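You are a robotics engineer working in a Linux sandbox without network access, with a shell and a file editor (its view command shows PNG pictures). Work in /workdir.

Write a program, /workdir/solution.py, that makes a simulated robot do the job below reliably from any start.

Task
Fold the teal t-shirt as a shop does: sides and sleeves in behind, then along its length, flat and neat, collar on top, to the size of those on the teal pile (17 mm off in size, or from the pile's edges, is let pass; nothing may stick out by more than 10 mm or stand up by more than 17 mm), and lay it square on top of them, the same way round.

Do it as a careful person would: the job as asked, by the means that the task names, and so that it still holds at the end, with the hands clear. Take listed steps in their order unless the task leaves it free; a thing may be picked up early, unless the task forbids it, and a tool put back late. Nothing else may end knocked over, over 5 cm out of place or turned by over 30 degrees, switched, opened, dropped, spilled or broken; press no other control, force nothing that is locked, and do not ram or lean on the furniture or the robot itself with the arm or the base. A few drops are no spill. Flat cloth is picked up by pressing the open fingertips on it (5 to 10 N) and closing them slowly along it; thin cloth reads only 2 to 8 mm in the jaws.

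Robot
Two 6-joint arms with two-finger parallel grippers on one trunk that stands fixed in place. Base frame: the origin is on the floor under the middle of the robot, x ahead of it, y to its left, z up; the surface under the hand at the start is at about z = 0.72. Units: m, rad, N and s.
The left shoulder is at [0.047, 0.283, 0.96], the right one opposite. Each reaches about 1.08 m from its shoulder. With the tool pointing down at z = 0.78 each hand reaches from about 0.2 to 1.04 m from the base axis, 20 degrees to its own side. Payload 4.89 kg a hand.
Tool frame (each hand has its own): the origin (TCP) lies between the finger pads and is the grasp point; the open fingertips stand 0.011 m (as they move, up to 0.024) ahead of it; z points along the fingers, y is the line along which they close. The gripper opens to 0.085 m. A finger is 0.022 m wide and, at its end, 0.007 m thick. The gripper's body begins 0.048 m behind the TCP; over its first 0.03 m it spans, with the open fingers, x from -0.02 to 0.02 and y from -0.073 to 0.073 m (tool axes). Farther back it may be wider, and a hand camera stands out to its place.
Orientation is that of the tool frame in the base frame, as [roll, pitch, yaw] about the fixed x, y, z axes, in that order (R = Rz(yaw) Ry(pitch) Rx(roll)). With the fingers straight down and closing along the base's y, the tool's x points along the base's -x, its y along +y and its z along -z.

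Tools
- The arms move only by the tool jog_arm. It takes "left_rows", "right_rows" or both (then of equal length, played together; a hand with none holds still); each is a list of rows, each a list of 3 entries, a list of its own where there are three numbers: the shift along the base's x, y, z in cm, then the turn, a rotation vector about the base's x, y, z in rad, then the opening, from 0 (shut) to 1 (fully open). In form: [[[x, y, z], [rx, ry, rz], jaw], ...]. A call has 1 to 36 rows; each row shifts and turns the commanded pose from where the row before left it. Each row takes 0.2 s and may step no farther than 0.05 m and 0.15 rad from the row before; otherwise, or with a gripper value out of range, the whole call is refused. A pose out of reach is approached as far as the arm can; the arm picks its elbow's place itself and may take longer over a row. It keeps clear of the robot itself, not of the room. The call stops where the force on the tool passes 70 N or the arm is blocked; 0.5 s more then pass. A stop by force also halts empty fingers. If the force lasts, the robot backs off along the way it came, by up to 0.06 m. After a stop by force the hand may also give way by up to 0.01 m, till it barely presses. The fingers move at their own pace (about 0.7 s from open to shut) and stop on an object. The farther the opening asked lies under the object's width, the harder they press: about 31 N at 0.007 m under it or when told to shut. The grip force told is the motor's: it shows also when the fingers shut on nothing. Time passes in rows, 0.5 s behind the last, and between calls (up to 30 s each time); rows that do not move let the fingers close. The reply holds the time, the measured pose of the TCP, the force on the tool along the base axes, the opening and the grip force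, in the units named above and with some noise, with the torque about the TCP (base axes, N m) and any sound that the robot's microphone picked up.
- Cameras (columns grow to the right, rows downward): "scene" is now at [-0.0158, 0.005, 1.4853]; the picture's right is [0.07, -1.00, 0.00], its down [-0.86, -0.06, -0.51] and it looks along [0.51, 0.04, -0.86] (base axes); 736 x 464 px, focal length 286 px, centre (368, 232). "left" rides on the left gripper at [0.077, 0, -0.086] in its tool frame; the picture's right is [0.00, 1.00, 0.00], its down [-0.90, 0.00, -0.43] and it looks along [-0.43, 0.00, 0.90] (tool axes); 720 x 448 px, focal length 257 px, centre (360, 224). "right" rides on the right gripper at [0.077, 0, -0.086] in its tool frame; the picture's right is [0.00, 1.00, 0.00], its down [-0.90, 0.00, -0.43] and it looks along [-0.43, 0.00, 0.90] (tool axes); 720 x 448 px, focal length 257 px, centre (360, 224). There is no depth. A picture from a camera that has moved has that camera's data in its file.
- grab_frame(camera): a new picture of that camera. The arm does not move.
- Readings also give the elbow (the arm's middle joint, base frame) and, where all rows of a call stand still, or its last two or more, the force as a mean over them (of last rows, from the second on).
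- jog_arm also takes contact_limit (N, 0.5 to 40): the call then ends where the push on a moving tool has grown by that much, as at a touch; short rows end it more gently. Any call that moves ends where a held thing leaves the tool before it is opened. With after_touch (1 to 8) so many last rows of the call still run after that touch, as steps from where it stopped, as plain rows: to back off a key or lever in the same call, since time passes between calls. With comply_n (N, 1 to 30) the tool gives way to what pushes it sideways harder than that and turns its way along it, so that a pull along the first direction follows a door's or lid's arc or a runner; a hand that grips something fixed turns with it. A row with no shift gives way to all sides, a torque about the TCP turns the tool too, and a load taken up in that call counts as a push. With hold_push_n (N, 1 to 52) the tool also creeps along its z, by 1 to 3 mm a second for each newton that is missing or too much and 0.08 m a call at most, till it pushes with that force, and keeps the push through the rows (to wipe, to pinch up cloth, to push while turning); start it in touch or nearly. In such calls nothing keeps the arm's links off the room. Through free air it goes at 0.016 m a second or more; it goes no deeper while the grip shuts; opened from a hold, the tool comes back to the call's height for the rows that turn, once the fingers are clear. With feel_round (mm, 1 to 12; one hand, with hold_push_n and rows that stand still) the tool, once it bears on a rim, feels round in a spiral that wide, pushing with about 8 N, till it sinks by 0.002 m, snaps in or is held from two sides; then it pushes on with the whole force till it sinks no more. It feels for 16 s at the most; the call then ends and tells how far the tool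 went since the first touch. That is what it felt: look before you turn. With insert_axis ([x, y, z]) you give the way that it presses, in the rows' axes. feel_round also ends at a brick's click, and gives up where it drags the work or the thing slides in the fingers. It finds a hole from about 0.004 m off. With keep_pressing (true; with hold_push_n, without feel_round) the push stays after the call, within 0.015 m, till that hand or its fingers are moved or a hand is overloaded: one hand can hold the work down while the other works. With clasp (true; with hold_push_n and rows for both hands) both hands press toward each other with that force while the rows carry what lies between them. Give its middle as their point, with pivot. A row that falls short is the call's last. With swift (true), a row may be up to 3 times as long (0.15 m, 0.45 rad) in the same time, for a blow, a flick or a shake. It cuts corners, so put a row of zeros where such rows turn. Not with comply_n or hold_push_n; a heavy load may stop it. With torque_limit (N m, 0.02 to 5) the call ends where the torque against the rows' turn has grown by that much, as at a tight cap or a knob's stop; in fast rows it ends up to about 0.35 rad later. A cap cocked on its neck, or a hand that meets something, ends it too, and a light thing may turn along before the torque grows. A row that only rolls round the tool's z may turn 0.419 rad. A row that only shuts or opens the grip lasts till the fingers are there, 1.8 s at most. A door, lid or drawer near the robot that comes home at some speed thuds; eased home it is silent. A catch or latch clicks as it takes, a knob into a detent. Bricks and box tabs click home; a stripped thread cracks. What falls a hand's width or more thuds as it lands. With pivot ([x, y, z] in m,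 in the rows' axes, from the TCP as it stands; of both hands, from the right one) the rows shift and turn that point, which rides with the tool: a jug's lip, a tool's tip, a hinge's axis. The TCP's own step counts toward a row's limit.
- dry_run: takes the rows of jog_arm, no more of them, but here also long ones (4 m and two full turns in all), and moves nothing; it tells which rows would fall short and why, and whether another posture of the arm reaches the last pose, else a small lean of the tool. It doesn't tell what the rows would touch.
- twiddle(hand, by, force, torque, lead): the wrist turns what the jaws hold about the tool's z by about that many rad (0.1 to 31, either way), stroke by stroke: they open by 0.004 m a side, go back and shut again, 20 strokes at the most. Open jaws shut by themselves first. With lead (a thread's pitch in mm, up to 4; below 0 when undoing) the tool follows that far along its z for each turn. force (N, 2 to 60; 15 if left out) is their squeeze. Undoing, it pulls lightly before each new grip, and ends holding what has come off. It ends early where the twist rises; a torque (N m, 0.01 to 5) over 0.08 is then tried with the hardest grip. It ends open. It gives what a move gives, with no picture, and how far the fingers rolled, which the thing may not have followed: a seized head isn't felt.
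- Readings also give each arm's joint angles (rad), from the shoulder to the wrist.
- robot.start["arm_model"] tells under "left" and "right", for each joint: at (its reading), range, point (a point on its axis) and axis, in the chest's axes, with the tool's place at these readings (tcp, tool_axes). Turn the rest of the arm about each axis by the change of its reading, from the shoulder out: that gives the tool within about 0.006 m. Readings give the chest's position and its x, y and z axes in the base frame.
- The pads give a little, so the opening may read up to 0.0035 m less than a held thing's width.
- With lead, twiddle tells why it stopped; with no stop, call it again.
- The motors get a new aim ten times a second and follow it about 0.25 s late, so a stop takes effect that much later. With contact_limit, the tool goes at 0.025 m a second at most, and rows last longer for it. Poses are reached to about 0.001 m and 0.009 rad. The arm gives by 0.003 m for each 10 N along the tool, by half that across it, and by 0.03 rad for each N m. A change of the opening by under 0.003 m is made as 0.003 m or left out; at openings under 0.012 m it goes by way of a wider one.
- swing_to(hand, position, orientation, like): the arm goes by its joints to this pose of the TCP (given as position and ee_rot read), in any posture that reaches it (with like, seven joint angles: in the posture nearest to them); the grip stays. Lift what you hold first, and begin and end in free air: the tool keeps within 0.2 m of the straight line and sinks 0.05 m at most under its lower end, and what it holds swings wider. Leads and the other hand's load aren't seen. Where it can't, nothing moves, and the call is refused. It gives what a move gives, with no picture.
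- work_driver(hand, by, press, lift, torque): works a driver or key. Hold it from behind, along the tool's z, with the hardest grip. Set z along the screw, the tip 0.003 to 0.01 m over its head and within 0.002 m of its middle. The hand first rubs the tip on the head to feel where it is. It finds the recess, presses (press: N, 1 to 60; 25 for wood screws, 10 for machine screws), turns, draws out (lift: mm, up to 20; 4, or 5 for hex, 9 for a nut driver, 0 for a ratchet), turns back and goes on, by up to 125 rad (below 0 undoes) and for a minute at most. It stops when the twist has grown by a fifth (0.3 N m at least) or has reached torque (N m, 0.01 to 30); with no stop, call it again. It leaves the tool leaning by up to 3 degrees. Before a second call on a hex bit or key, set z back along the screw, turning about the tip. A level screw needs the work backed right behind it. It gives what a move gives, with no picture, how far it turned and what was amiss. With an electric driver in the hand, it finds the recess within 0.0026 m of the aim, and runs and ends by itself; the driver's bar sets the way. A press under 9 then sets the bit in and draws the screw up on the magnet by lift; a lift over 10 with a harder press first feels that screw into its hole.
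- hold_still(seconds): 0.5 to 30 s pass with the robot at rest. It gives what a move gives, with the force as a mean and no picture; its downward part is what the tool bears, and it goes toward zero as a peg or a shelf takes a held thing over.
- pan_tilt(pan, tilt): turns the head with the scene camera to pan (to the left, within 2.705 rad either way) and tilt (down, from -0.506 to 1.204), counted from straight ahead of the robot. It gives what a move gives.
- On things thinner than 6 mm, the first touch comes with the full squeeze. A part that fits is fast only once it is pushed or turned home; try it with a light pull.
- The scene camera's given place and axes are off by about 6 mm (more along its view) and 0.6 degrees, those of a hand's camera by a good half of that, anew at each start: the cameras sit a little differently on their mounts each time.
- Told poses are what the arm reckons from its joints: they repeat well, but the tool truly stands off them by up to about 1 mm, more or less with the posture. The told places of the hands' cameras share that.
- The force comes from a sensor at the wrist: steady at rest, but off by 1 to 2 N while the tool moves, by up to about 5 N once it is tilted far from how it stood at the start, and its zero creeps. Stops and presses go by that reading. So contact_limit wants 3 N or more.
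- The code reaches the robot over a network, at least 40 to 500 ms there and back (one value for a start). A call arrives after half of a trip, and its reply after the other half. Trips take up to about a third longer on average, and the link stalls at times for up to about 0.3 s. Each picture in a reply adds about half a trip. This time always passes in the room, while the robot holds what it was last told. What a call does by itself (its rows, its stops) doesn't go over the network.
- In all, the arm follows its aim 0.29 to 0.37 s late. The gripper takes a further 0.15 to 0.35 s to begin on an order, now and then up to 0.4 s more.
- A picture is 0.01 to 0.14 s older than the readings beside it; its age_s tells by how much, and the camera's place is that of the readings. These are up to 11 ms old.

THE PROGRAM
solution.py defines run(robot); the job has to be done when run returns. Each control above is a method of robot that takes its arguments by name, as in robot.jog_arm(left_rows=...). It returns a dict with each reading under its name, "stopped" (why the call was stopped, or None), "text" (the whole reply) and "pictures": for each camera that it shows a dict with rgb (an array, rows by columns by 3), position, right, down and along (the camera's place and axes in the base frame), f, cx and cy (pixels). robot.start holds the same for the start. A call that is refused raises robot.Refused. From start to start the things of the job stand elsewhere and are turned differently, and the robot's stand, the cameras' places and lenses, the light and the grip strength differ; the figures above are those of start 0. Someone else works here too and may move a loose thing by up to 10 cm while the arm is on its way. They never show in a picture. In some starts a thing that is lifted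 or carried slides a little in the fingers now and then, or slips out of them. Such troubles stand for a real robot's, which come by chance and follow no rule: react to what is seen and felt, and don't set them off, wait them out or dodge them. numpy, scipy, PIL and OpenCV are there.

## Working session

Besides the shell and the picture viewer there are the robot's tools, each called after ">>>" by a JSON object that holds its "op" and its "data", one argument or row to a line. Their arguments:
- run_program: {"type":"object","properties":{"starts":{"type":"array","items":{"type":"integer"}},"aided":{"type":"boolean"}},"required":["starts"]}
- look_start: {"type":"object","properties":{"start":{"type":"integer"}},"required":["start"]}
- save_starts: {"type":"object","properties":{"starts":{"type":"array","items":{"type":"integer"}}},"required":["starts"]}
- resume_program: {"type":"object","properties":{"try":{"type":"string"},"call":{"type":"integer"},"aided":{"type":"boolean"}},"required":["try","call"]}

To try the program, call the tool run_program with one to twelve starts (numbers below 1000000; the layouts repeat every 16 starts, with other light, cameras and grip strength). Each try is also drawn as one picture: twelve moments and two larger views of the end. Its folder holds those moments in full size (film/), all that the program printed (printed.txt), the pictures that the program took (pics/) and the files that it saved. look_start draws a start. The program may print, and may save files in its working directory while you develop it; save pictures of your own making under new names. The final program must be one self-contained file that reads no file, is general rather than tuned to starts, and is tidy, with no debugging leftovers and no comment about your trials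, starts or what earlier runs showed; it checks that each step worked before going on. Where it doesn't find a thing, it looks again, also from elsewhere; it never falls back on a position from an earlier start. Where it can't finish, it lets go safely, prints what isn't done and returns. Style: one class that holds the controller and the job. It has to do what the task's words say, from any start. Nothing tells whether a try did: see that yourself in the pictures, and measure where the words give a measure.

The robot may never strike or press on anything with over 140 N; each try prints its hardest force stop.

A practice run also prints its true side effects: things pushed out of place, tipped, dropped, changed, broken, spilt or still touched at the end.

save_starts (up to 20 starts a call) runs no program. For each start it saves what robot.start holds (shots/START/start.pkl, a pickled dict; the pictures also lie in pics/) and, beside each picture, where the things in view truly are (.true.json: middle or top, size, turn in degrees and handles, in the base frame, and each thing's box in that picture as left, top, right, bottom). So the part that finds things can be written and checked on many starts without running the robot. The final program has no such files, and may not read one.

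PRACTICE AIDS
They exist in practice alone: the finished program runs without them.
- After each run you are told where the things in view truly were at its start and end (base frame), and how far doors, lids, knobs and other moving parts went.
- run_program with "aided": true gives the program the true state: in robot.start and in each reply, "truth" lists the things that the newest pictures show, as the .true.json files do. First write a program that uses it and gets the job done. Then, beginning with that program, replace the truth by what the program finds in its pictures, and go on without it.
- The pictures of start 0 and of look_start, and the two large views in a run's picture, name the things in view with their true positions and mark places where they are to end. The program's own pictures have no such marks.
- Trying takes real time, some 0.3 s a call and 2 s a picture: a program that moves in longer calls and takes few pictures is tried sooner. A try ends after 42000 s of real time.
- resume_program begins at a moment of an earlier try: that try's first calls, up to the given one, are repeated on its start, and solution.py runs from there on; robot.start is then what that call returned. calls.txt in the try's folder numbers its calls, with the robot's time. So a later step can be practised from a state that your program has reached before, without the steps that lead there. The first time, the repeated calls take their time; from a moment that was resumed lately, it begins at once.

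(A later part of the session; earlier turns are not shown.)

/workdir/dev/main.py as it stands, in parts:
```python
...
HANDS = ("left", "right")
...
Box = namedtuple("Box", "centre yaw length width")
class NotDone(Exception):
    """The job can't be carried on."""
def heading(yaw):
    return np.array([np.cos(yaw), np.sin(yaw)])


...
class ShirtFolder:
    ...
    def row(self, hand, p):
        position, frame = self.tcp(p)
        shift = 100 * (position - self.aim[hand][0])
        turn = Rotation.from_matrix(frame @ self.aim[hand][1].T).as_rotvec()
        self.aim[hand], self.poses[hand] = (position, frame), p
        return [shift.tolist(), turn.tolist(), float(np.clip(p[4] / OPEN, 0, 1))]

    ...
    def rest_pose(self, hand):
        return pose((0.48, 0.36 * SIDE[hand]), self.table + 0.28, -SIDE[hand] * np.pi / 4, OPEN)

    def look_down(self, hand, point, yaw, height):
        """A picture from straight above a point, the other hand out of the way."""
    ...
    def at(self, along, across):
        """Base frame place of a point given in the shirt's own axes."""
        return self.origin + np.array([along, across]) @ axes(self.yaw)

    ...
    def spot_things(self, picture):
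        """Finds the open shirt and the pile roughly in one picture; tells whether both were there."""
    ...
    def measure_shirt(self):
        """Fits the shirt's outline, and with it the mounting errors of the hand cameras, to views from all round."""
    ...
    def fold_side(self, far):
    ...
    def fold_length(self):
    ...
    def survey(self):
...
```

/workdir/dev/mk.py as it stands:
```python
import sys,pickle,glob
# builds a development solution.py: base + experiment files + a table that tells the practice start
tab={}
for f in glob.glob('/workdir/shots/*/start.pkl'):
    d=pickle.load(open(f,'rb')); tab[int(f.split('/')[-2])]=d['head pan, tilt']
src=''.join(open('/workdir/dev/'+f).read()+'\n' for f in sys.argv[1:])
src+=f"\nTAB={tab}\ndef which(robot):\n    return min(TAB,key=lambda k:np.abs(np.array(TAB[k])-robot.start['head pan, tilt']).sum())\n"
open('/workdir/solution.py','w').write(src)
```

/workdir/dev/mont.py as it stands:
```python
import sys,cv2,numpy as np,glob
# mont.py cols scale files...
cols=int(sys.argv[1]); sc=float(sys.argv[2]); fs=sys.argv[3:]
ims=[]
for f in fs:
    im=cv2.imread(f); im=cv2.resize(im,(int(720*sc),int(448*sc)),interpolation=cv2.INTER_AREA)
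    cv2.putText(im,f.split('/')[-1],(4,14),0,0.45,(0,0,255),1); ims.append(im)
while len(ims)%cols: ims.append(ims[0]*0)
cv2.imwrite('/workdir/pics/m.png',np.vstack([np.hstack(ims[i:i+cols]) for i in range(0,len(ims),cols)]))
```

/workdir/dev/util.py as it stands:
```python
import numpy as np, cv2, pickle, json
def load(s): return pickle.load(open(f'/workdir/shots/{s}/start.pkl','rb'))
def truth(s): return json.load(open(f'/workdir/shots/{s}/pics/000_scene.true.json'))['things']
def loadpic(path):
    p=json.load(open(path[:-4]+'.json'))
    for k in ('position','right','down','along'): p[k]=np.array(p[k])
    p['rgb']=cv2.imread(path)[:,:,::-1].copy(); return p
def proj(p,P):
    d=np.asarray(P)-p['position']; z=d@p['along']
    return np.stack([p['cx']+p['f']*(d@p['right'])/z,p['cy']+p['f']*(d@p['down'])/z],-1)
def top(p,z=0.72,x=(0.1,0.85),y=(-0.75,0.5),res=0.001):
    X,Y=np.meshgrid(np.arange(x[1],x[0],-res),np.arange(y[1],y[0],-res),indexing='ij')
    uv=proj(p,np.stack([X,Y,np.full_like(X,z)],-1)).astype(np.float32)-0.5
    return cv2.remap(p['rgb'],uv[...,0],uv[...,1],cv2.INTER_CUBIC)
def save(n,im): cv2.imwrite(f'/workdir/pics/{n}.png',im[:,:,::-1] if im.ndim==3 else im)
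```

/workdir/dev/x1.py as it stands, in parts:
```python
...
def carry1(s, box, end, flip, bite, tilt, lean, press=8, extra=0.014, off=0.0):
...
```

View /workdir/pics/t.png

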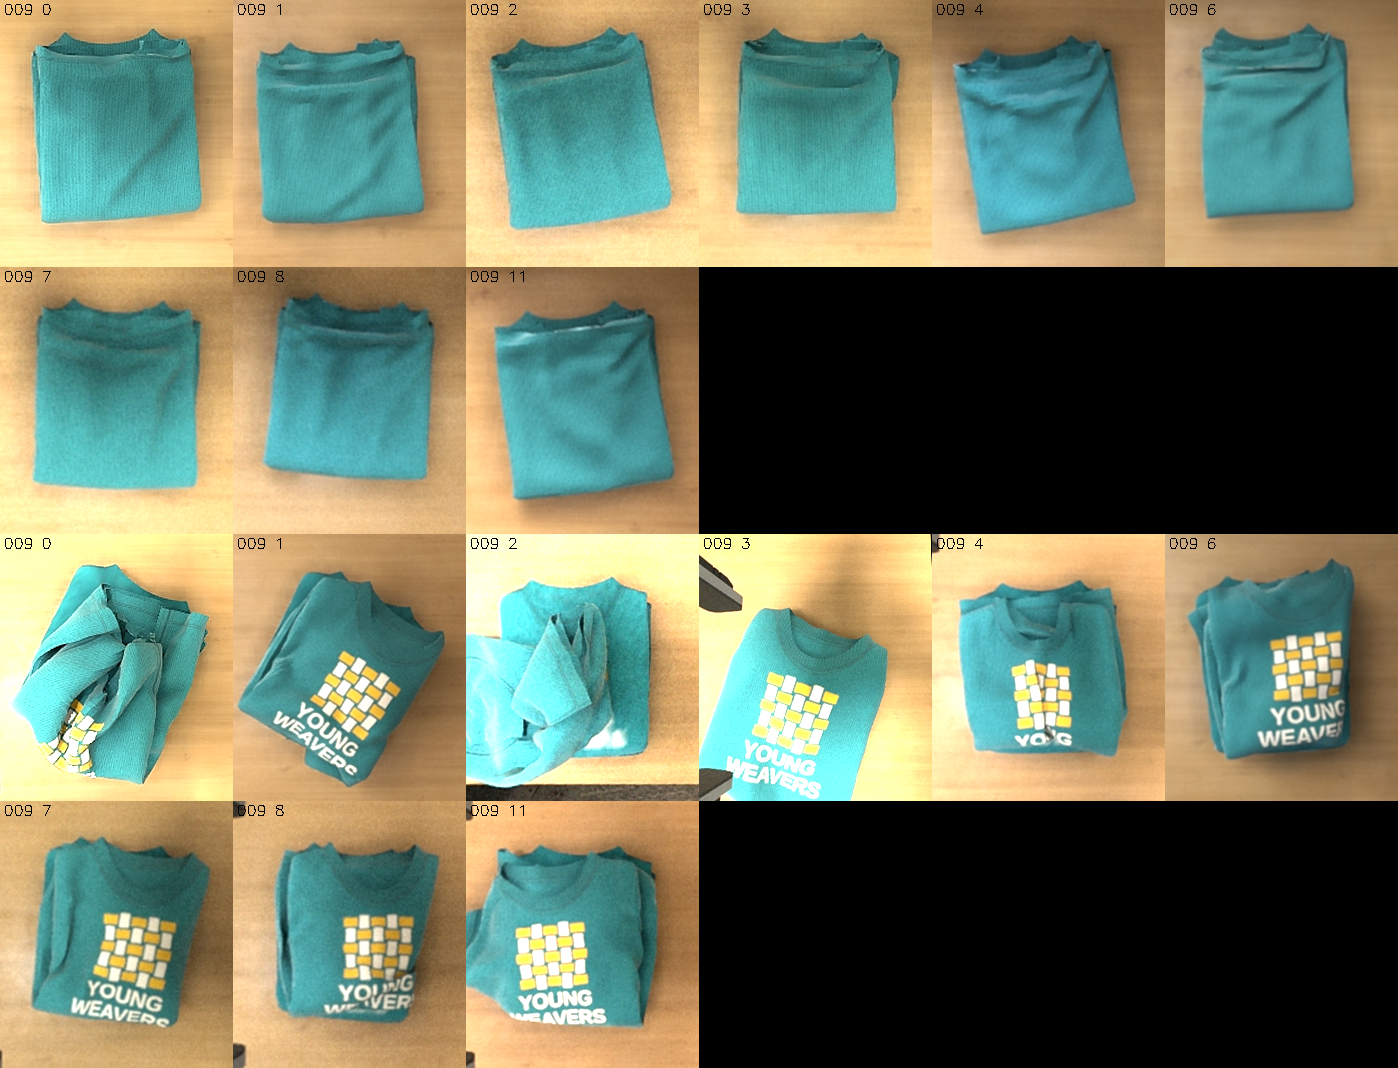

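```bash
cd /workdir; cat > dev/pick.py <<'E'
# pick.py run name idx... : prints the files of pictures taken in a function
import sys,glob
d='/workdir/runs/'+sys.argv[1]
L=[l for l in open(d+'/printed.txt') if ' grab_frame ' in l]; F=sorted(glob.glob(d+'/pics/*.png'))[-len(L):]
m=[f for l,f in zip(L,F) if sys.argv[2] in l]
print(' '.join(m[int(i)] for i in sys.argv[3:]) if len(sys.argv)>3 else ' '.join(m))
E
python3 dev/mont.py 3 0.65 $(python3 dev/pick.py 009_start3 carry1) $(ls runs/009_start3/film/*.png | tail -1) $(python3 dev/pick.py 009_start7 carry1 0 1 3); ls runs/009_start3/film; grep -A1 carry1 runs/009_start3/printed.txt | cut -c1-420 | tail -22
```

```text
00_0s.png
01_12s.png
02_27s.png
03_42s.png
04_56s.png
05_69s.png
06_77s.png
07_91s.png
08_102s.png
09_117s.png
10_130s.png
11_139s.png
#47 jog_arm carry1/pinch t=116.9 real=1130  | r [0.4138, -0.0045, 0.7475] F[0.0, -0.1, 0.5] g0.0539 0.1
#48 jog_arm carry1/pinch t=119.6 real=1212  | r [0.4387, -0.0049, 0.75] F[-2.9, -0.3, 7.8] g0.0063 35.9
#49 grab_frame experiment/carry1 t=None real=1215 
   TRUE {'centre': [0.506, -0.004, 0.731], 'corners': [[0.61, 0.086, 0.726], [0.41, 0.081, 0.74], [0.413, -0.083, 0.749], [0.594, -0.104, 0.729]], 'top_z': 0.76, 'own_corners': [[0.615, -0.038, 0.729], [0.61, 0.021, 0.724], [0.528, -0.051, 0.726], [0.537, 0.041, 0.729]], 'lies_open': 0.25, 'neck': [0.614, -0.006, 0.722]}
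#50 jog_arm experiment/carry1 t=124.4 real=1312  | l [0.5928, 0.2796, 0.9367] F[-2.6, -0.4, -2.1] g0.0851 0.0 | r [0.5923, -0.01, 1.0211] F[-0.3, -0.2, -0.8] g0.0063 35.2
#51 grab_frame experiment/carry1 t=None real=1314 
   TRUE {'centre': [0.597, -0.011, 0.922], 'corners': [[0.648, -0.071, 0.836], [0.642, 0.05, 0.822], [0.546, 0.066, 0.993], [0.573, -0.093, 1.0]], 'top_z': 1.019, 'own_corners': [[0.626, -0.038, 0.822], [0.604, 0.002, 0.815], [0.587, -0.047, 0.901], [0.594, 0.02, 0.887]], 'lies_open': 0.09, 'neck': [0.609, -0.017, 0.812]}
#52 jog_arm experiment/carry1 t=129.8 real=1403  | l [0.4804, 0.36, 1.0116] F[0.7, -1.3, -0.4] g0.0851 0.1 | r [0.6346, -0.489, 1.0208] F[-0.3, 0.4, -0.6] g0.0056 31.0
#53 grab_frame experiment/carry1 t=None real=1405 
   TRUE {'centre': [0.631, -0.485, 0.918], 'corners': [[0.68, -0.417, 0.999], [0.602, -0.416, 0.835], [0.561, -0.517, 0.813], [0.661, -0.568, 0.981]], 'top_z': 1.017, 'own_corners': [[0.617, -0.452, 0.819], [0.603, -0.509, 0.798], [0.654, -0.46, 0.899], [0.623, -0.513, 0.883]], 'lies_open': 0.1, 'neck': [0.626, -0.478, 0.81]}
#54 jog_arm experiment/carry1 t=132.8 real=1470  | r [0.4555, -0.41, 0.8185] F[0.6, -1.2, -1.5] g0.0049 29.1
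#55 grab_frame experiment/carry1 t=None real=1472 
   TRUE {'centre': [0.529, -0.443, 0.783], 'corners': [[0.663, -0.409, 0.766], [0.469, -0.339, 0.782], [0.437, -0.5, 0.812], [0.611, -0.556, 0.771]], 'top_z': 0.829, 'own_corners': [[0.619, -0.442, 0.769], [0.603, -0.517, 0.77], [0.569, -0.402, 0.782], [0.547, -0.491, 0.778]], 'lies_open': 0.24, 'neck': [0.635, -0.483, 0.763]}
#56 jog_arm carry1/let_go t=134.4 real=1499  | r [0.4563, -0.4101, 0.819] F[0.5, -1.0, -1.6] g0.0301 0.0
#57 jog_arm measure_packet/look_down t=137.0 real=1535  | l [0.4807, 0.3601, 1.0115] F[0.4, -0.6, -0.6] g0.0851 0.1 | r [0.5815, -0.4177, 0.9211] F[0.3, 0.0, -0.1] g0.0851 0.0
--
#59 jog_arm experiment/carry1 t=139.3 real=1538  | l [0.4801, 0.3595, 1.0107] F[0.0, -1.2, 0.2] g0.0851 0.1 | r [0.479, -0.3604, 1.0109] F[0.0, -0.1, -0.2] g0.0851 0.0
                                                                                                                                                                                                                                                                                                                                                                                                                                    
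```

View /workdir/pics/m.png

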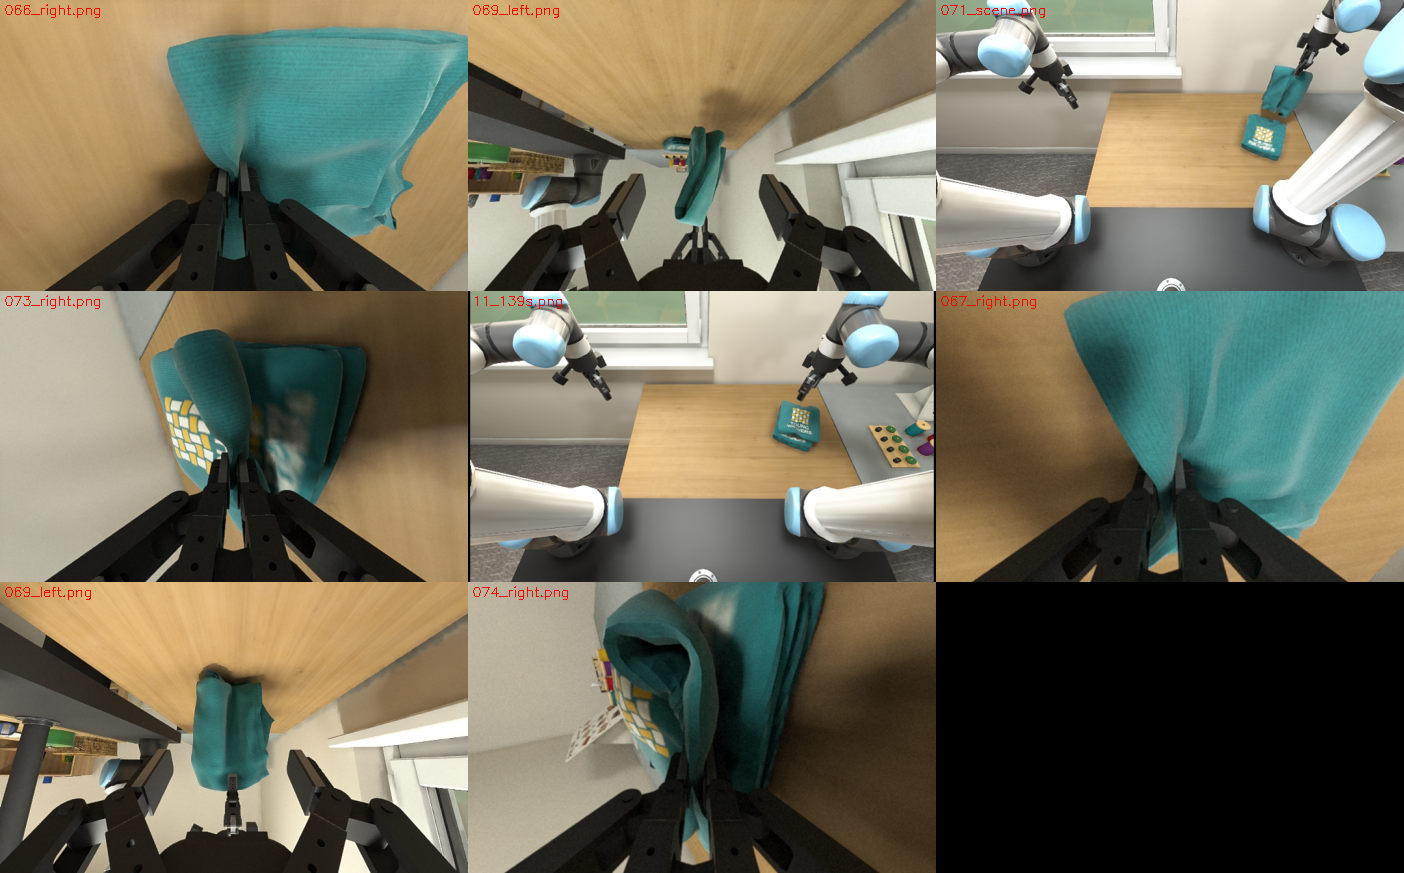

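View /workdir/runs/009_start3/film.png

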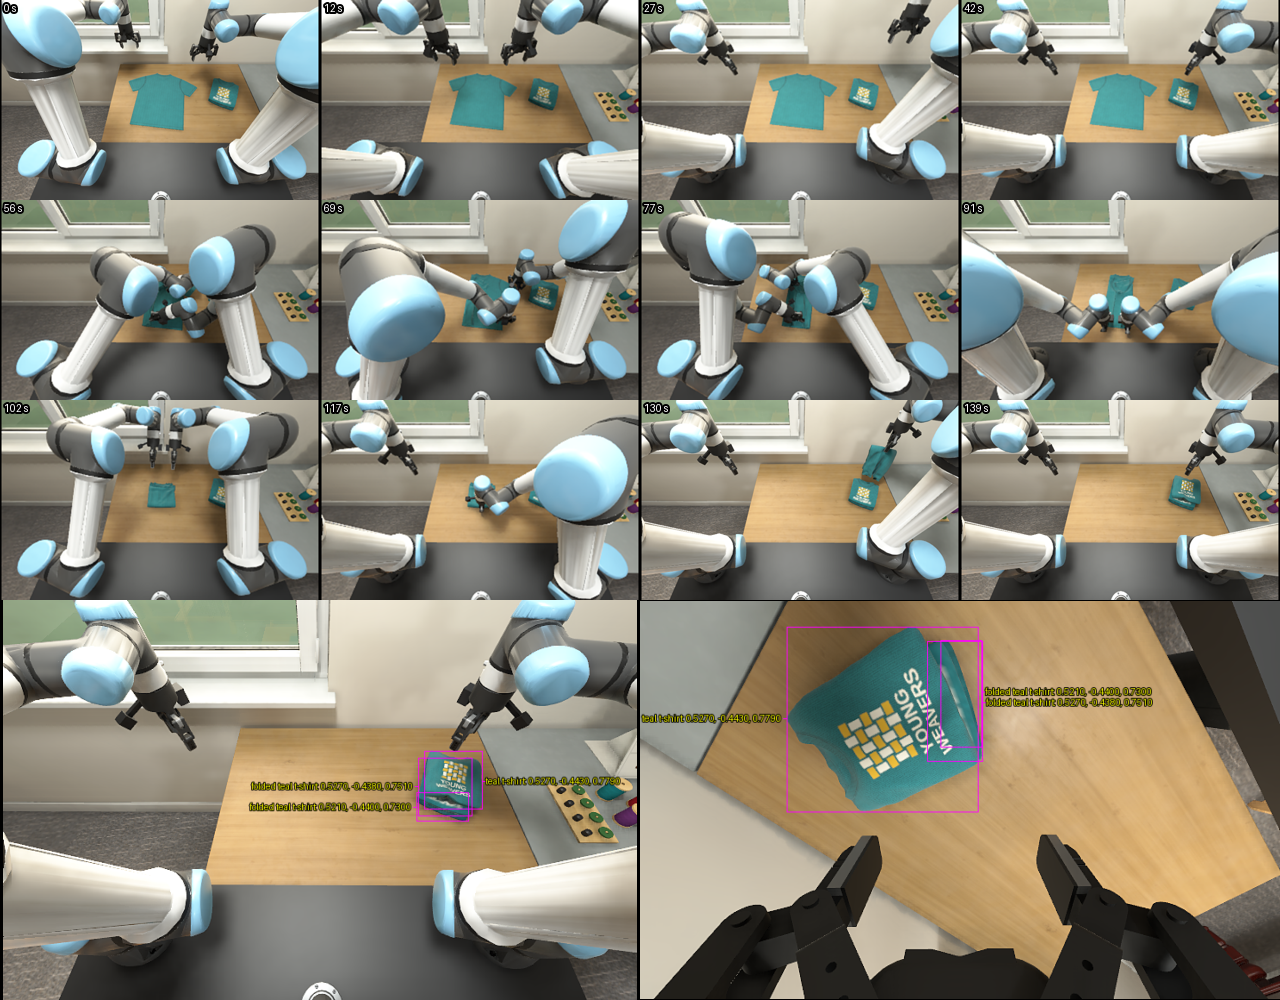

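```bash
cd /workdir; grep -v TRUE runs/009_start15/printed.txt | cut -c1-330 | sed -n '/#3[6-9]/,/#44/p'; echo; grep -v TRUE runs/009_start6/printed.txt | grep fold_side| cut -c1-230; python3 dev/mont.py 3 0.65 $(python3 dev/pick.py 009_start13 measure_strip 0) $(python3 dev/pick.py 009_start6 measure_strip 0) $(ls runs/009_start15/film/*.png | tail -1) $(python3 dev/pick.py 009_start14 measure_shirt 0 1 3)
```

```text
#36 jog_arm make_room/slide t=78.6 real=163  | l [0.4792, 0.3604, 1.0103] F[0.1, -0.2, -0.1] g0.0853 0.1 | r [0.4801, -0.3608, 1.012] F[-0.7, 0.3, 0.5] g0.0853 0.1
#37 jog_arm fold_side/pinch t=84.0 real=174  | l [0.6522, 0.077, 0.7445] F[0.0, 0.2, 1.8] g0.0432 0.4 | r [0.367, 0.0974, 0.746] F[-0.9, 0.1, -0.5] g0.0437 0.4
#38 jog_arm fold_side/pinch t=86.8 real=251  | l [0.6568, 0.0587, 0.7463] F[-0.1, 2.4, 6.6] g0.0023 43.0 | r [0.3603, 0.08, 0.7465] F[0.0, 2.1, 6.4] g0.0036 42.9
#39 jog_arm fold_side/turn_over t=91.8 real=500  | l [0.5598, -0.1793, 0.7465] F[-1.3, 1.1, 2.1] g0.0023 42.4 | r [0.3219, -0.022, 0.7474] F[0.4, 0.3, 0.8] g0.0031 42.6
#40 jog_arm fold_side/let_go t=93.8 real=577  | l [0.5474, -0.1889, 0.7559] F[-1.8, 0.2, 1.4] g0.0224 0.1 | r [0.3134, -0.0434, 0.7575] F[0.2, 0.6, 1.4] g0.0224 0.1
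#41 jog_arm run/experiment t=95.6 real=616  | l [0.544, -0.158, 0.7636] F[-1.7, 0.0, 1.3] g0.0252 0.0 | r [0.3139, -0.0446, 0.7583] F[0.1, -0.3, 1.1] g0.0252 0.2
#42 jog_arm fold_side/pinch t=97.5 real=657  | l [0.5397, -0.1694, 0.761] F[-1.7, 0.5, 3.7] g0.084 0.1 | r [0.3148, -0.0452, 0.7527] F[1.3, 0.7, 4.4] g0.0848 0.0
#43 jog_arm fold_side/pinch t=100.9 real=752  | l [0.548, -0.15, 0.7604] F[-1.5, 0.5, 1.6] g0.0021 43.5 | r [0.3295, -0.0328, 0.7533] F[0.3, 0.4, 1.7] g0.0016 39.7
#44 jog_arm fold_side/turn_over t=102.0 real=783 stopped in row 2 (left hand): the arm was blocked (arm near the other arm); the commanded pose is now the measured one | l [0.5485, -0.1499, 0.7603] F[-1.5, 0.2, 1.8] g0.0021 43.0 | r [0.33, -0.0323, 0.7538] F[0.6, 0.1, 1.3] g0.0016 39.4

#37 jog_arm fold_side/pinch t=79.3 real=167  | l [0.6088, 0.2373, 0.7449] F[0.0, -0.2, 0.5] g0.0427 0.1 | r [0.3239, 0.2017, 0.7456] F[0.0, -0.2, 0.6] g0.043 0.1
#38 jog_arm fold_side/pinch t=82.7 real=269  | l [0.6169, 0.2191, 0.7458] F[-0.6, 1.5, 6.2] g0.0032 23.2 | r [0.3217, 0.1833, 0.7463] F[1.3, 1.5, 8.0] g0.0038 22.3
#39 jog_arm fold_side/turn_over t=87.6 real=516  | l [0.5676, -0.0314, 0.746] F[2.0, 3.2, -1.4] g0.0028 23.1 | r [0.3035, 0.075, 0.7465] F[-3.3, 0.0, 0.8] g0.0035 22.9
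#40 jog_arm fold_side/let_go t=90.3 real=589  | l [0.5441, -0.0575, 0.886] F[1.8, 2.7, -2.0] g0.0217 0.2 | r [0.2975, 0.0401, 0.8871] F[-2.4, 0.1, -0.3] g0.0217 0.0
#42 jog_arm fold_side/pinch t=101.3 real=650  | l [0.2756, -0.1021, 0.7441] F[-0.6, -0.3, 1.7] g0.0437 0.4 | r [0.5344, -0.2267, 0.7444] F[1.0, 0.5, 2.4] g0.043 0.0
#43 jog_arm fold_side/pinch t=104.7 real=747  | l [0.2777, -0.0829, 0.7458] F[0.1, -1.3, 7.3] g0.0038 22.6 | r [0.5466, -0.2121, 0.7462] F[-1.7, -1.0, 7.1] g0.0028 22.8
#44 jog_arm fold_side/turn_over t=109.6 real=1008  | l [0.2962, 0.0233, 0.7475] F[-3.3, -2.6, 0.5] g0.0035 23.0 | r [0.581, 0.0434, 0.7494] F[1.5, 0.0, 4.7] g0.0028 23.0
#45 jog_arm fold_side/let_go t=112.3 real=1090  | l [0.3012, 0.0578, 0.8876] F[-3.9, -2.6, -0.1] g0.0217 0.1 | r [0.5665, 0.0756, 0.8879] F[1.7, 2.2, -0.1] g0.0217 0.1
```

View /workdir/pics/m.png

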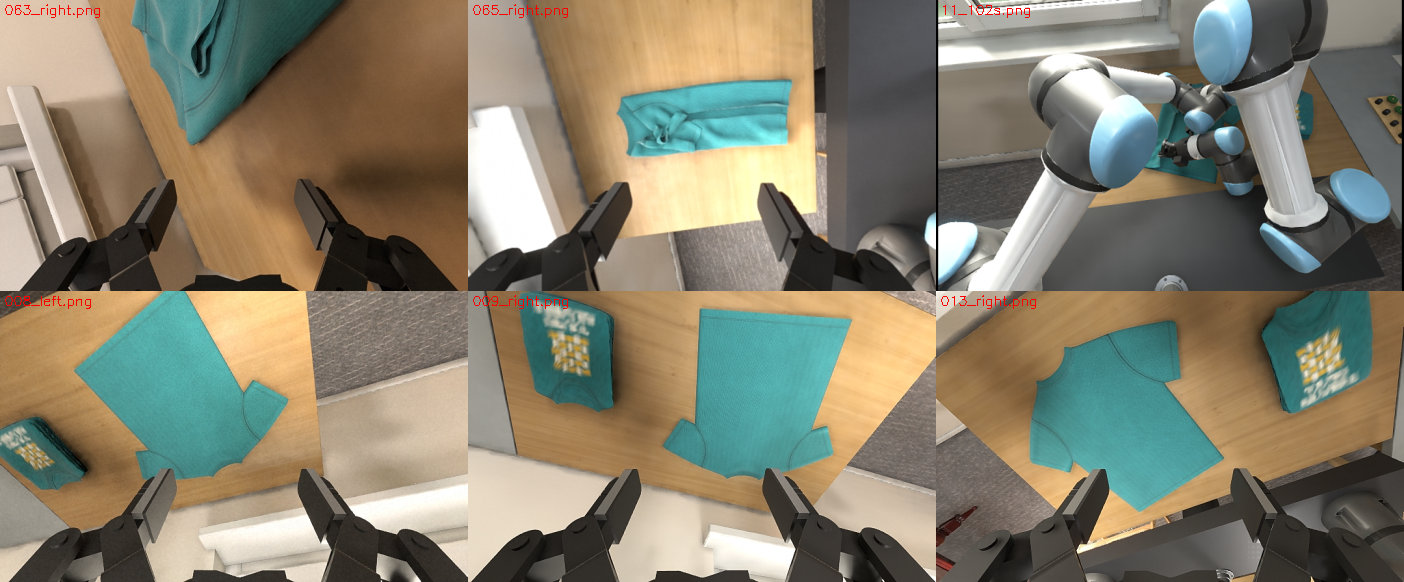

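```bash
cd /workdir; cat > dev/air.py <<'E'
class Air(ShirtFolder):
    def move(self, *legs, **options):
        if getattr(self, 'air', False): options = {}
        r = super().move(*legs, **options)
        for h in HANDS:
            e = np.linalg.norm(self.aim[h][0] - self.reply[h + '_position'])
            if e > 0.006 and not options:
                print('M short', h, round(e, 3), [f.name for f in traceback.extract_stack()][-4:-1], self.poses[h]); print(self.reply['text'])
                raise NotDone('short')
        return r
    def pinch(self, *a, **k):
        super().pinch(*a, **k); return True
    def measure_strip(self):
        return Box(self.at(0.225, 0), self.yaw, 0.45, 0.187), np.array([[0, 0.0], [0, 0.01]])
    def picture(self, camera):
        return None if getattr(self, 'air', False) else super().picture(camera)
    def measure_packet(self, near, yaw, z):
        self.look_down("right", near, np.pi / 2, 0.3)
        return Box(self.at(0.24, 0), self.yaw, 0.225, 0.19), None
def experiment(robot, k):
    s = Air(robot)
    s.survey(); s.air = True; s.table += 0.04; s.pile_top += 0.04
    s.origin = s.origin + heading(s.yaw) * max(0, s.MOUNT_EDGE + 0.075 - min(s.at(0, v)[0] for v in (-0.07, 0.07)))
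    s.fold_side('left')
    s.move({h: s.rest_pose(h) for h in HANDS})
    s.fold_side('right')
    s.move({h: s.rest_pose(h) for h in HANDS})
    s.fold_length(); box = s.measure_packet(s.at(0.24, 0), s.yaw, s.table + 0.008)[0]
    carry1(s, box, 'fold', True, 0.04, 0.15, 0.9 if s.pile.centre[0] > 0.45 else 0.4)
E
python3 dev/mk.py main.py trace.py x1.py air.py; python3 -m py_compile solution.py
```

```text
(no output)
```

>>> {"op": "run_program", "data": {
  "starts": [3,13,15],
  "aided": true
}}

```text
start 3: the program ran to its end; ended at 94 s after 37 calls; force stops 1, the hardest at 73 N; side effects: none; picture: runs/010_start3/film.png
truly, at the start (base frame, m): teal t-shirt middle [0.504, 0.003, 0.722], its own corners (two of the hem, then the upper outer ends) [[0.255, -0.136, 0.722], [0.293, 0.195, 0.722], [0.647, 0.241, 0.723], [0.589, -0.261, 0.723]], the middle of its top edge [0.706, -0.02, 0.722], 100% lying open; folded teal t-shirt middle [0.527, -0.438, 0.751], turned -114.0 degrees; folded teal t-shirt middle [0.521, -0.44, 0.73], turned -117.0 degrees
truly, at the end (base frame, m): teal t-shirt middle [0.504, 0.003, 0.722], its own corners (two of the hem, then the upper outer ends) [[0.255, -0.136, 0.722], [0.293, 0.195, 0.722], [0.647, 0.241, 0.723], [0.589, -0.261, 0.723]], the middle of its top edge [0.706, -0.02, 0.722], 100% lying open; folded teal t-shirt middle [0.527, -0.438, 0.751], turned -114.0 degrees; folded teal t-shirt middle [0.521, -0.44, 0.73], turned -117.0 degrees

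start 13: the program ran to its end; ended at 77 s after 31 calls; force stops 0; side effects: none; picture: runs/010_start13/film.png
truly, at the start (base frame, m): teal t-shirt middle [0.436, 0.13, 0.722], its own corners (two of the hem, then the upper outer ends) [[0.215, -0.05, 0.722], [0.195, 0.283, 0.722], [0.536, 0.389, 0.723], [0.566, -0.115, 0.723]], the middle of its top edge [0.639, 0.142, 0.722], 100% lying open; folded teal t-shirt middle [0.404, -0.307, 0.751], turned -111.0 degrees; folded teal t-shirt middle [0.399, -0.311, 0.73], turned -114.0 degrees
truly, at the end (base frame, m): teal t-shirt middle [0.436, 0.13, 0.722], its own corners (two of the hem, then the upper outer ends) [[0.215, -0.05, 0.722], [0.195, 0.283, 0.722], [0.536, 0.389, 0.723], [0.566, -0.115, 0.723]], the middle of its top edge [0.639, 0.142, 0.722], 100% lying open; folded teal t-shirt middle [0.404, -0.307, 0.751], turned -111.0 degrees

start 15: the program ran to its end; ended at 65 s after 27 calls; force stops 0; side effects: none; picture: runs/010_start15/film.png
truly, at the start (base frame, m): teal t-shirt middle [0.446, -0.1, 0.722], its own corners (two of the hem, then the upper outer ends) [[0.171, -0.177, 0.722], [0.286, 0.136, 0.722], [0.64, 0.097, 0.723], [0.466, -0.376, 0.723]], the middle of its top edge [0.636, -0.17, 0.722], 100% lying open; folded teal t-shirt middle [0.466, -0.547, 0.751], turned -113.0 degrees; folded teal t-shirt middle [0.46, -0.549, 0.73], turned -116.0 degrees
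truly, at the end (base frame, m): teal t-shirt middle [0.446, -0.1, 0.722], its own corners (two of the hem, then the upper outer ends) [[0.171, -0.177, 0.722], [0.286, 0.136, 0.722], [0.64, 0.097, 0.723], [0.466, -0.376, 0.723]], the middle of its top edge [0.636, -0.17, 0.722], 100% lying open; folded teal t-shirt middle [0.466, -0.547, 0.751], turned -113.0 degrees; folded teal t-shirt middle [0.46, -0.549, 0.73], turned -116.0 degrees
```

```bash
cd /workdir; for s in 3 13 15; do echo == $s; grep -v TRUE runs/010_start$s/printed.txt | sed -n '/#2[5-9]/,$p' | grep -v '^  \|^Trace' | cut -c1-400 | tail -24; done
```

```text
== 3
#25 jog_arm pinch/pinch t=49.8 real=46  | l [0.627, 0.2108, 0.7877] F[-0.1, -0.2, 0.0] g0.0 30.3 | r [0.3326, 0.1586, 0.7871] F[-0.1, 0.0, 0.1] g0.0 34.4
#26 jog_arm fold_side/turn_over t=54.4 real=51  | l [0.5907, -0.0437, 0.7891] F[3.4, -1.0, 0.9] g0.0 30.7 | r [0.3206, 0.0527, 0.7871] F[-1.0, -0.5, -0.3] g0.0 35.1
#27 jog_arm fold_side/let_go t=56.9 real=54  | l [0.5689, -0.0706, 0.9289] F[3.0, -2.0, 0.2] g0.022 0.0 | r [0.3164, 0.0178, 0.9278] F[-1.4, -0.6, -1.1] g0.022 0.0
#28 jog_arm run/experiment t=61.4 real=57  | l [0.4794, 0.3604, 1.0523] F[0.2, -1.7, 0.7] g0.0851 0.0 | r [0.4806, -0.3609, 1.0508] F[-0.4, -0.2, -0.1] g0.0851 0.2
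#29 jog_arm pinch/pinch t=67.2 real=62  | l [0.3002, -0.1278, 0.7861] F[0.4, -0.9, 1.2] g0.0423 0.1 | r [0.5667, -0.2406, 0.7848] F[0.0, -0.3, 0.3] g0.0437 0.0
#30 jog_arm pinch/pinch t=69.7 real=64  | l [0.3022, -0.1076, 0.7882] F[-0.1, -1.7, -0.2] g0.0 33.0 | r [0.5781, -0.2251, 0.7869] F[-0.5, -0.3, 0.0] g0.0 34.7
#31 jog_arm fold_side/turn_over t=74.4 real=70  | l [0.3138, -0.0021, 0.7883] F[-2.4, -0.1, -1.9] g0.0 32.3 | r [0.5997, 0.0305, 0.7874] F[1.0, -0.7, -1.7] g0.0 34.2
#32 jog_arm fold_side/let_go t=76.9 real=72  | l [0.3181, 0.0333, 0.9296] F[-3.0, 0.1, -1.5] g0.022 0.1 | r [0.5849, 0.0623, 0.9279] F[1.4, -0.5, -2.0] g0.022 0.0
#33 jog_arm run/experiment t=81.7 real=75  | l [0.4798, 0.3604, 1.052] F[-0.3, -1.4, -0.3] g0.0851 0.0 | r [0.4805, -0.3614, 1.0518] F[0.0, -0.1, 0.1] g0.0851 0.0
M strip Box(centre=array([0.4952, 0.0031]), yaw=np.float64(-0.11145573941269545), length=0.45, width=0.187)
#34 jog_arm pinch/pinch t=85.8 real=79  | l [0.2874, 0.0915, 0.7876] F[0.5, -0.8, -0.1] g0.0441 0.0 | r [0.2737, -0.0398, 0.7859] F[-0.1, -0.3, -0.1] g0.0441 0.0
#35 jog_arm pinch/pinch t=88.3 real=81  | l [0.3073, 0.0899, 0.7898] F[0.6, -0.4, -1.1] g0.0 34.5 | r [0.2935, -0.0413, 0.7885] F[-0.6, -0.3, 0.0] g0.0 34.3
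#36 jog_arm fold_length/turn_over t=92.1 real=85  | l [0.701, 0.0458, 0.8057] F[-0.7, -1.1, 0.3] g0.0 34.9 | r [0.6873, -0.0848, 0.8042] F[-0.5, 0.0, 0.4] g0.0 34.7
#37 jog_arm fold_length/let_go t=94.3 real=86 stopped in row 8 (left hand): the force on the tool passed its limit at 73 N (the readings are from after the stop); the commanded pose is now the measured one | l [0.7129, 0.0417, 0.82] F[-0.6, -0.2, -0.1] g0.0259 0.1 | r [0.7226, -0.0901, 0.8322] F[0.3, -1.4, -1.1] g0.0259 0.0
<run_path>.NotDone: a move was stopped: stopped in row 8 (left hand): the force on the tool passed its limit at 73 N (the readings are from after the stop); the commanded pose is now the measured one
== 13
t: 76.9
left_position: [0.2945, 0.091, 0.7925]
left_ee_rot: [2.435, -0.002, 0.054]
left_contact_force: [-1.0, -0.7, 1.0]
left_moment: [0.12, -0.1, 0.11]
left_finger_gap: 0.0
left_grip_force: 24.1
left_joint angles: [0.161, 0.407, 0.0, 2.777, 3.365, 0.885, -2.864]
left_elbow: [0.225, 0.386, 1.35]
left hand out of reach, approached as far as the arm can: row 20 (row 20: the arm would meet the robot's body; short by 0.007 m and 0.035 rad)
right_position: [0.5701, 0.1752, 0.7874]
right_ee_rot: [-2.393, -0.004, -2.534]
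right_contact_force: [0.9, -0.8, -1.4]
right_moment: [0.0, -0.01, 0.02]
right_finger_gap: 0.0
right_grip_force: 21.9
right_joint angles: [0.892, 1.094, 0.0, 0.908, 1.744, 2.281, 0.38]
right_elbow: [0.2919, -0.1209, 1.1548]
left joints allow a turn about the tool's z of: [0.175, -5.76]
right joints allow a turn about the tool's z of: [2.618, -3.316]
chest position: [0.0002, -0.0, 0.9599]
chest axes: [[1.0, 0.0, 0.0001], [0.0, 1.0, 0.0], [-0.0001, 0.0, 1.0]]
head pan, tilt: [0.234, 1.058]
<run_path>.NotDone: short
== 15
t: 64.5
left_position: [0.5455, -0.1896, 0.7976]
left_ee_rot: [2.393, 0.002, 2.222]
left_contact_force: [-1.8, -0.2, 1.7]
left_moment: [-0.15, -0.06, -0.04]
left_finger_gap: 0.0221
left_grip_force: 0.0
left_joint angles: [0.937, 0.988, 0.0, 1.169, 2.142, 2.32, 0.024]
left_elbow: [0.264, 0.13, 1.194]
left hand out of reach, approached as far as the arm can: row 5 (row 5: the arm would meet the other arm; short by 0.006 m and 0.0 rad)
right_position: [0.3102, -0.0424, 0.7992]
right_ee_rot: [-2.389, 0.002, -0.351]
right_contact_force: [-0.1, 0.9, 0.9]
right_moment: [-0.15, 0.07, -0.02]
right_finger_gap: 0.0221
right_grip_force: 0.0
right_joint angles: [0.382, 0.606, 0.0, 2.7, 3.864, 1.037, -2.251]
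right_elbow: [0.282, -0.3229, 1.3099]
left joints allow a turn about the tool's z of: [2.967, -2.967]
right joints allow a turn about the tool's z of: [5.236, -0.698]
chest position: [0.0, 0.0001, 0.96]
chest axes: [[1.0, 0.0, 0.0], [0.0, 1.0, 0.0001], [0.0, -0.0001, 1.0]]
head pan, tilt: [-0.136, 1.084]
<run_path>.NotDone: short
```

```bash
cd /workdir/dev; cat t3.py | head -40; cat > t4.py <<'E'
import sys,glob
from util import *
import main
np.set_printoptions(precision=4,suppress=True,linewidth=200)
d='/workdir/runs/'+sys.argv[1]
L=[l for l in open(d+'/printed.txt') if ' grab_frame ' in l]; F=sorted(glob.glob(d+'/pics/*.png'))[-len(L):]
m=[f for l,f in zip(L,F) if 'measure_shirt' in l][:6]
class R: start=load(14)
s=main.ShirtFolder(R)
print(s.spot_things(dict(loadpic(d+'/pics/000_scene.png'),camera='scene')),s.origin,s.yaw,s.cut[6])
it=iter(m); s.move=lambda *a,**k:None; s.picture=lambda h:dict(loadpic(next(it)),camera=h)
print(s.measure_shirt(),s.origin,s.yaw,s.cut.T)
E
python3 t4.py 009_start14; grep -v TRUE ../runs/009_start14/printed.txt | head -5 | cut -c1-330
```

```text
from util import *; from main import *
import glob,time
np.set_printoptions(precision=3,suppress=True,linewidth=200)
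class Fake:
    def __init__(s,d): s.start=d['start']; s.v=iter(d['views'])
    def jog_arm(s,**k):
        for a,rows in k.items():
            if a.endswith('rows'):
                for r in rows: assert np.linalg.norm(r[0])<5 and np.linalg.norm(r[1])<.15
        return s.start
    def grab_frame(s,camera): return next(s.v)[2]
for f in sorted(glob.glob('/workdir/runs/006*/survey.pkl')):
    d=pickle.load(open(f,'rb')); k=int(f.split('start')[1].split('/')[0]); t=truth(k)
    c=np.array(t[0]['own_corners'])[:,:2]; o=(c[0]+c[1])/2
    s=ShirtFolder(Fake(d)); t0=time.time()
    a=s.spot_things(dict(d['start']['pictures']['scene'],camera='scene')); e0=s.origin-o
    b=s.measure_shirt(); n=s.spot_pile(s.views); pt=[x for x in d['truth'] if 'folded' in x['name']][0]
    bx=s.fit_box(s.edge_near(dict(d['views'][9][2]['pictures']['right'],camera='right'),n,0.747))
    print(k,a,b,e0,s.origin-o,n-pt['centre'][:2],bx.centre-pt['centre'][:2],'%.1f %.3f %.3f  %.1fs'%(np.degrees(bx.yaw)-90-pt['yaw'],bx.length,bx.width,time.time()-t0))
True [ 0.291  -0.0038] 0.20943951023931956 [0.45  0.054]
True [ 0.2786 -0.0082] 0.24498391153255225 [[0.     0.2648 0.2481 0.3432 0.4018 0.441  0.4522 0.4381]
 [0.1664 0.1667 0.2047 0.2641 0.1646 0.0674 0.055  0.0228]]
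PAR ('fold', 0.03, 0.15, 0.9, 0) False
#1 jog_arm experiment/survey t=2.5 real=2  | l [0.4799, 0.3597, 1.0102] F[0.6, -0.1, -0.4] g0.0851 0.1 | r [0.4798, -0.3598, 1.0103] F[0.8, 0.4, 0.6] g0.0851 0.0
#2 jog_arm survey/feel_height t=5.6 real=4  | l [0.3911, 0.2469, 0.7682] F[-0.4, 0.0, 0.0] g0.0304 0.0
#3 jog_arm survey/feel_height t=8.8 real=6 stopped in row 13 (left hand): the force on the tool changed by as much as was asked; the commanded pose now lies on the row's line, as far along as the tool got | l [0.3914, 0.247, 0.7433] F[-0.1, 0.2, 0.2] g0.0304 0.0
#4 jog_arm survey/feel_height t=10.1 real=7  | l [0.3907, 0.2475, 0.8687] F[0.1, -0.3, -0.8] g0.0304 0.0
```

```bash
cd /workdir/dev; cat > t4.py <<'E'
import sys,glob,time
from util import *
import main
np.set_printoptions(precision=4,suppress=True,linewidth=200)
ls=main.least_squares
def spy(*a,**k):
    f=ls(*a,**k); print(' [n',f.nfev,'st',f.status,'med %.2f'%np.median(np.abs(f.fun)),len(f.fun),end=']'); return f
main.least_squares=spy
for d in sorted(glob.glob('/workdir/runs/'+sys.argv[1])):
  L=[l for l in open(d+'/printed.txt') if ' grab_frame ' in l]; F=sorted(glob.glob(d+'/pics/*.png'))[-len(L):]
  m=[f for l,f in zip(L,F) if 'measure_shirt' in l][:6]
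  for tb in eval(sys.argv[2]):
    k=int(d.split('start')[1])%16
    class R: start=load(k)
    s=main.ShirtFolder(R); t0=time.time()
    s.spot_things(dict(loadpic(d+'/pics/000_scene.png'),camera='scene')); s.table=tb
    it=iter(m); s.move=lambda *a,**k:None; s.picture=lambda h:dict(loadpic(next(it)),camera=h)
    c=np.array(truth(k)[0]['own_corners'])[:,:2]; o=(c[0]+c[1])/2
    print(s.measure_shirt(),k,s.origin-o,'%.1fs'%(time.time()-t0))
E
python3 t4.py 009_start14 "[0.719,0.72,0.7201,0.721]"; python3 t4.py '009*' "[0.72]"; ls ../runs/009_start14/pics/*.png; cat ../runs/009_start14/pics/008_left.json; python3 -c "
import pickle;d=pickle.load(open('/workdir/shots/14/start.pkl','rb'));print({k:v for k,v in d['pictures']['left'].items() if k!='rgb'}, d.keys())"
```

```text
 [n 8 st 2 med 4.37 1402] [n 16 st 2 med 0.45 1402]True 14 [-0.0024 -0.0012] 1.8s
 [n 7 st 2 med 3.90 1402] [n 16 st 2 med 0.45 1402]True 14 [-0.0024 -0.0012] 1.9s
 [n 7 st 2 med 3.87 1402] [n 16 st 2 med 0.45 1402]True 14 [-0.0024 -0.0012] 2.0s
 [n 8 st 2 med 3.60 1401] [n 16 st 2 med 0.46 1401]True 14 [-0.0024 -0.0012] 1.7s
 [n 8 st 2 med 3.02 1417] [n 14 st 2 med 0.46 1417]True 0 [-0.001   0.0004] 1.7s
 [n 5 st 2 med 2.17 1392] [n 13 st 2 med 0.48 1392]True 1 [-0.0023 -0.0014] 1.4s
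 [n 9 st 2 med 2.03 1399] [n 13 st 2 med 0.44 1399]True 11 [-0.0031  0.001 ] 1.2s
 [n 10 st 2 med 1.81 1415] [n 12 st 2 med 0.48 1415]True 13 [-0.0032  0.0014] 1.4s
 [n 7 st 2 med 3.90 1402] [n 16 st 2 med 0.45 1402]True 14 [-0.0024 -0.0012] 1.6s
 [n 7 st 2 med 2.96 1368] [n 12 st 2 med 0.40 1368]True 15 [-0.0025  0.0018] 1.4s
 [n 8 st 2 med 4.26 1512] [n 14 st 2 med 0.48 1512]True 2 [-0.0017 -0.0007] 1.7s
 [n 9 st 2 med 1.93 1389] [n 12 st 2 med 0.44 1389]True 3 [-0.0023 -0.0014] 1.6s
 [n 9 st 2 med 2.85 1314] [n 12 st 2 med 0.45 1314]True 4 [-0.0013 -0.0003] 1.6s
 [n 8 st 2 med 3.61 1379] [n 17 st 2 med 0.46 1379]True 6 [-0.0027 -0.001 ] 1.7s
 [n 9 st 2 med 3.56 1384] [n 13 st 2 med 0.43 1384]True 7 [-0.0017 -0.0004] 1.6s
 [n 9 st 2 med 1.77 1376] [n 12 st 2 med 0.45 1376]True 8 [-0.0013  0.0007] 1.3s
../runs/009_start14/pics/000_left.png
../runs/009_start14/pics/000_right.png
../runs/009_start14/pics/000_scene.png
../runs/009_start14/pics/008_left.png
../runs/009_start14/pics/009_right.png
../runs/009_start14/pics/012_left.png
../runs/009_start14/pics/013_right.png
../runs/009_start14/pics/015_left.png
../runs/009_start14/pics/016_right.png
{"position": [0.4074, 0.2261, 1.1671], "right": [0.2962, 0.9551, -0.0058], "down": [0.861, -0.2644, 0.4344], "along": [0.4134, -0.1338, -0.9007], "f": 257.0, "cx": 360.0, "cy": 224.0, "age_s": 0.109}{'position': array([0.5001, 0.2616, 1.0741]), 'right': array([1.3e-03, 1.0e+00, 2.0e-04]), 'down': array([ 0.9035, -0.0013,  0.4287]), 'along': array([ 4.287e-01, -4.000e-04, -9.035e-01]), 'f': 257.0, 'cx': 360.0, 'cy': 224.0, 'age_s': 0.092} dict_keys(['stopped', 'text', 't', 'left_position', 'left_ee_rot', 'left_contact_force', 'left_moment', 'left_finger_gap', 'left_grip_force', 'left_joint angles', 'left_elbow', 'right_position', 'right_ee_rot',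 'right_contact_force', 'right_moment', 'right_finger_gap', 'right_grip_force', 'right_joint angles', 'right_elbow', 'chest position', 'chest axes', 'head pan, tilt', 'pictures', 'arm_model'])
```

```bash
cd /workdir/dev; cat > sill.py <<'E'
from util import *
import glob
# triangulate the sill's front edge from the start pictures: draw top views at trial heights
ims=[]
for k in (3,15):
    d=load(k); row=[]
    for cam in ('scene','left'):
        p=d['pictures'][cam]; im=p['rgb'].copy()
        for x,z,c in ((0.8,0.9,(255,0,0)),(0.85,0.72,(0,0,255)),(0.75,0.9,(255,0,255))):
            uv=proj(p,np.array([[x,y,z] for y in np.arange(-0.6,0.6,0.05)]))
            for u in uv: cv2.circle(im,(int(u[0]),int(u[1])),1,c,-1)
        row.append(cv2.resize(im,(720,448)))
    ims.append(np.hstack(row))
save('t',np.vstack(ims))
E
python3 sill.py
```

```text
(no output)
```

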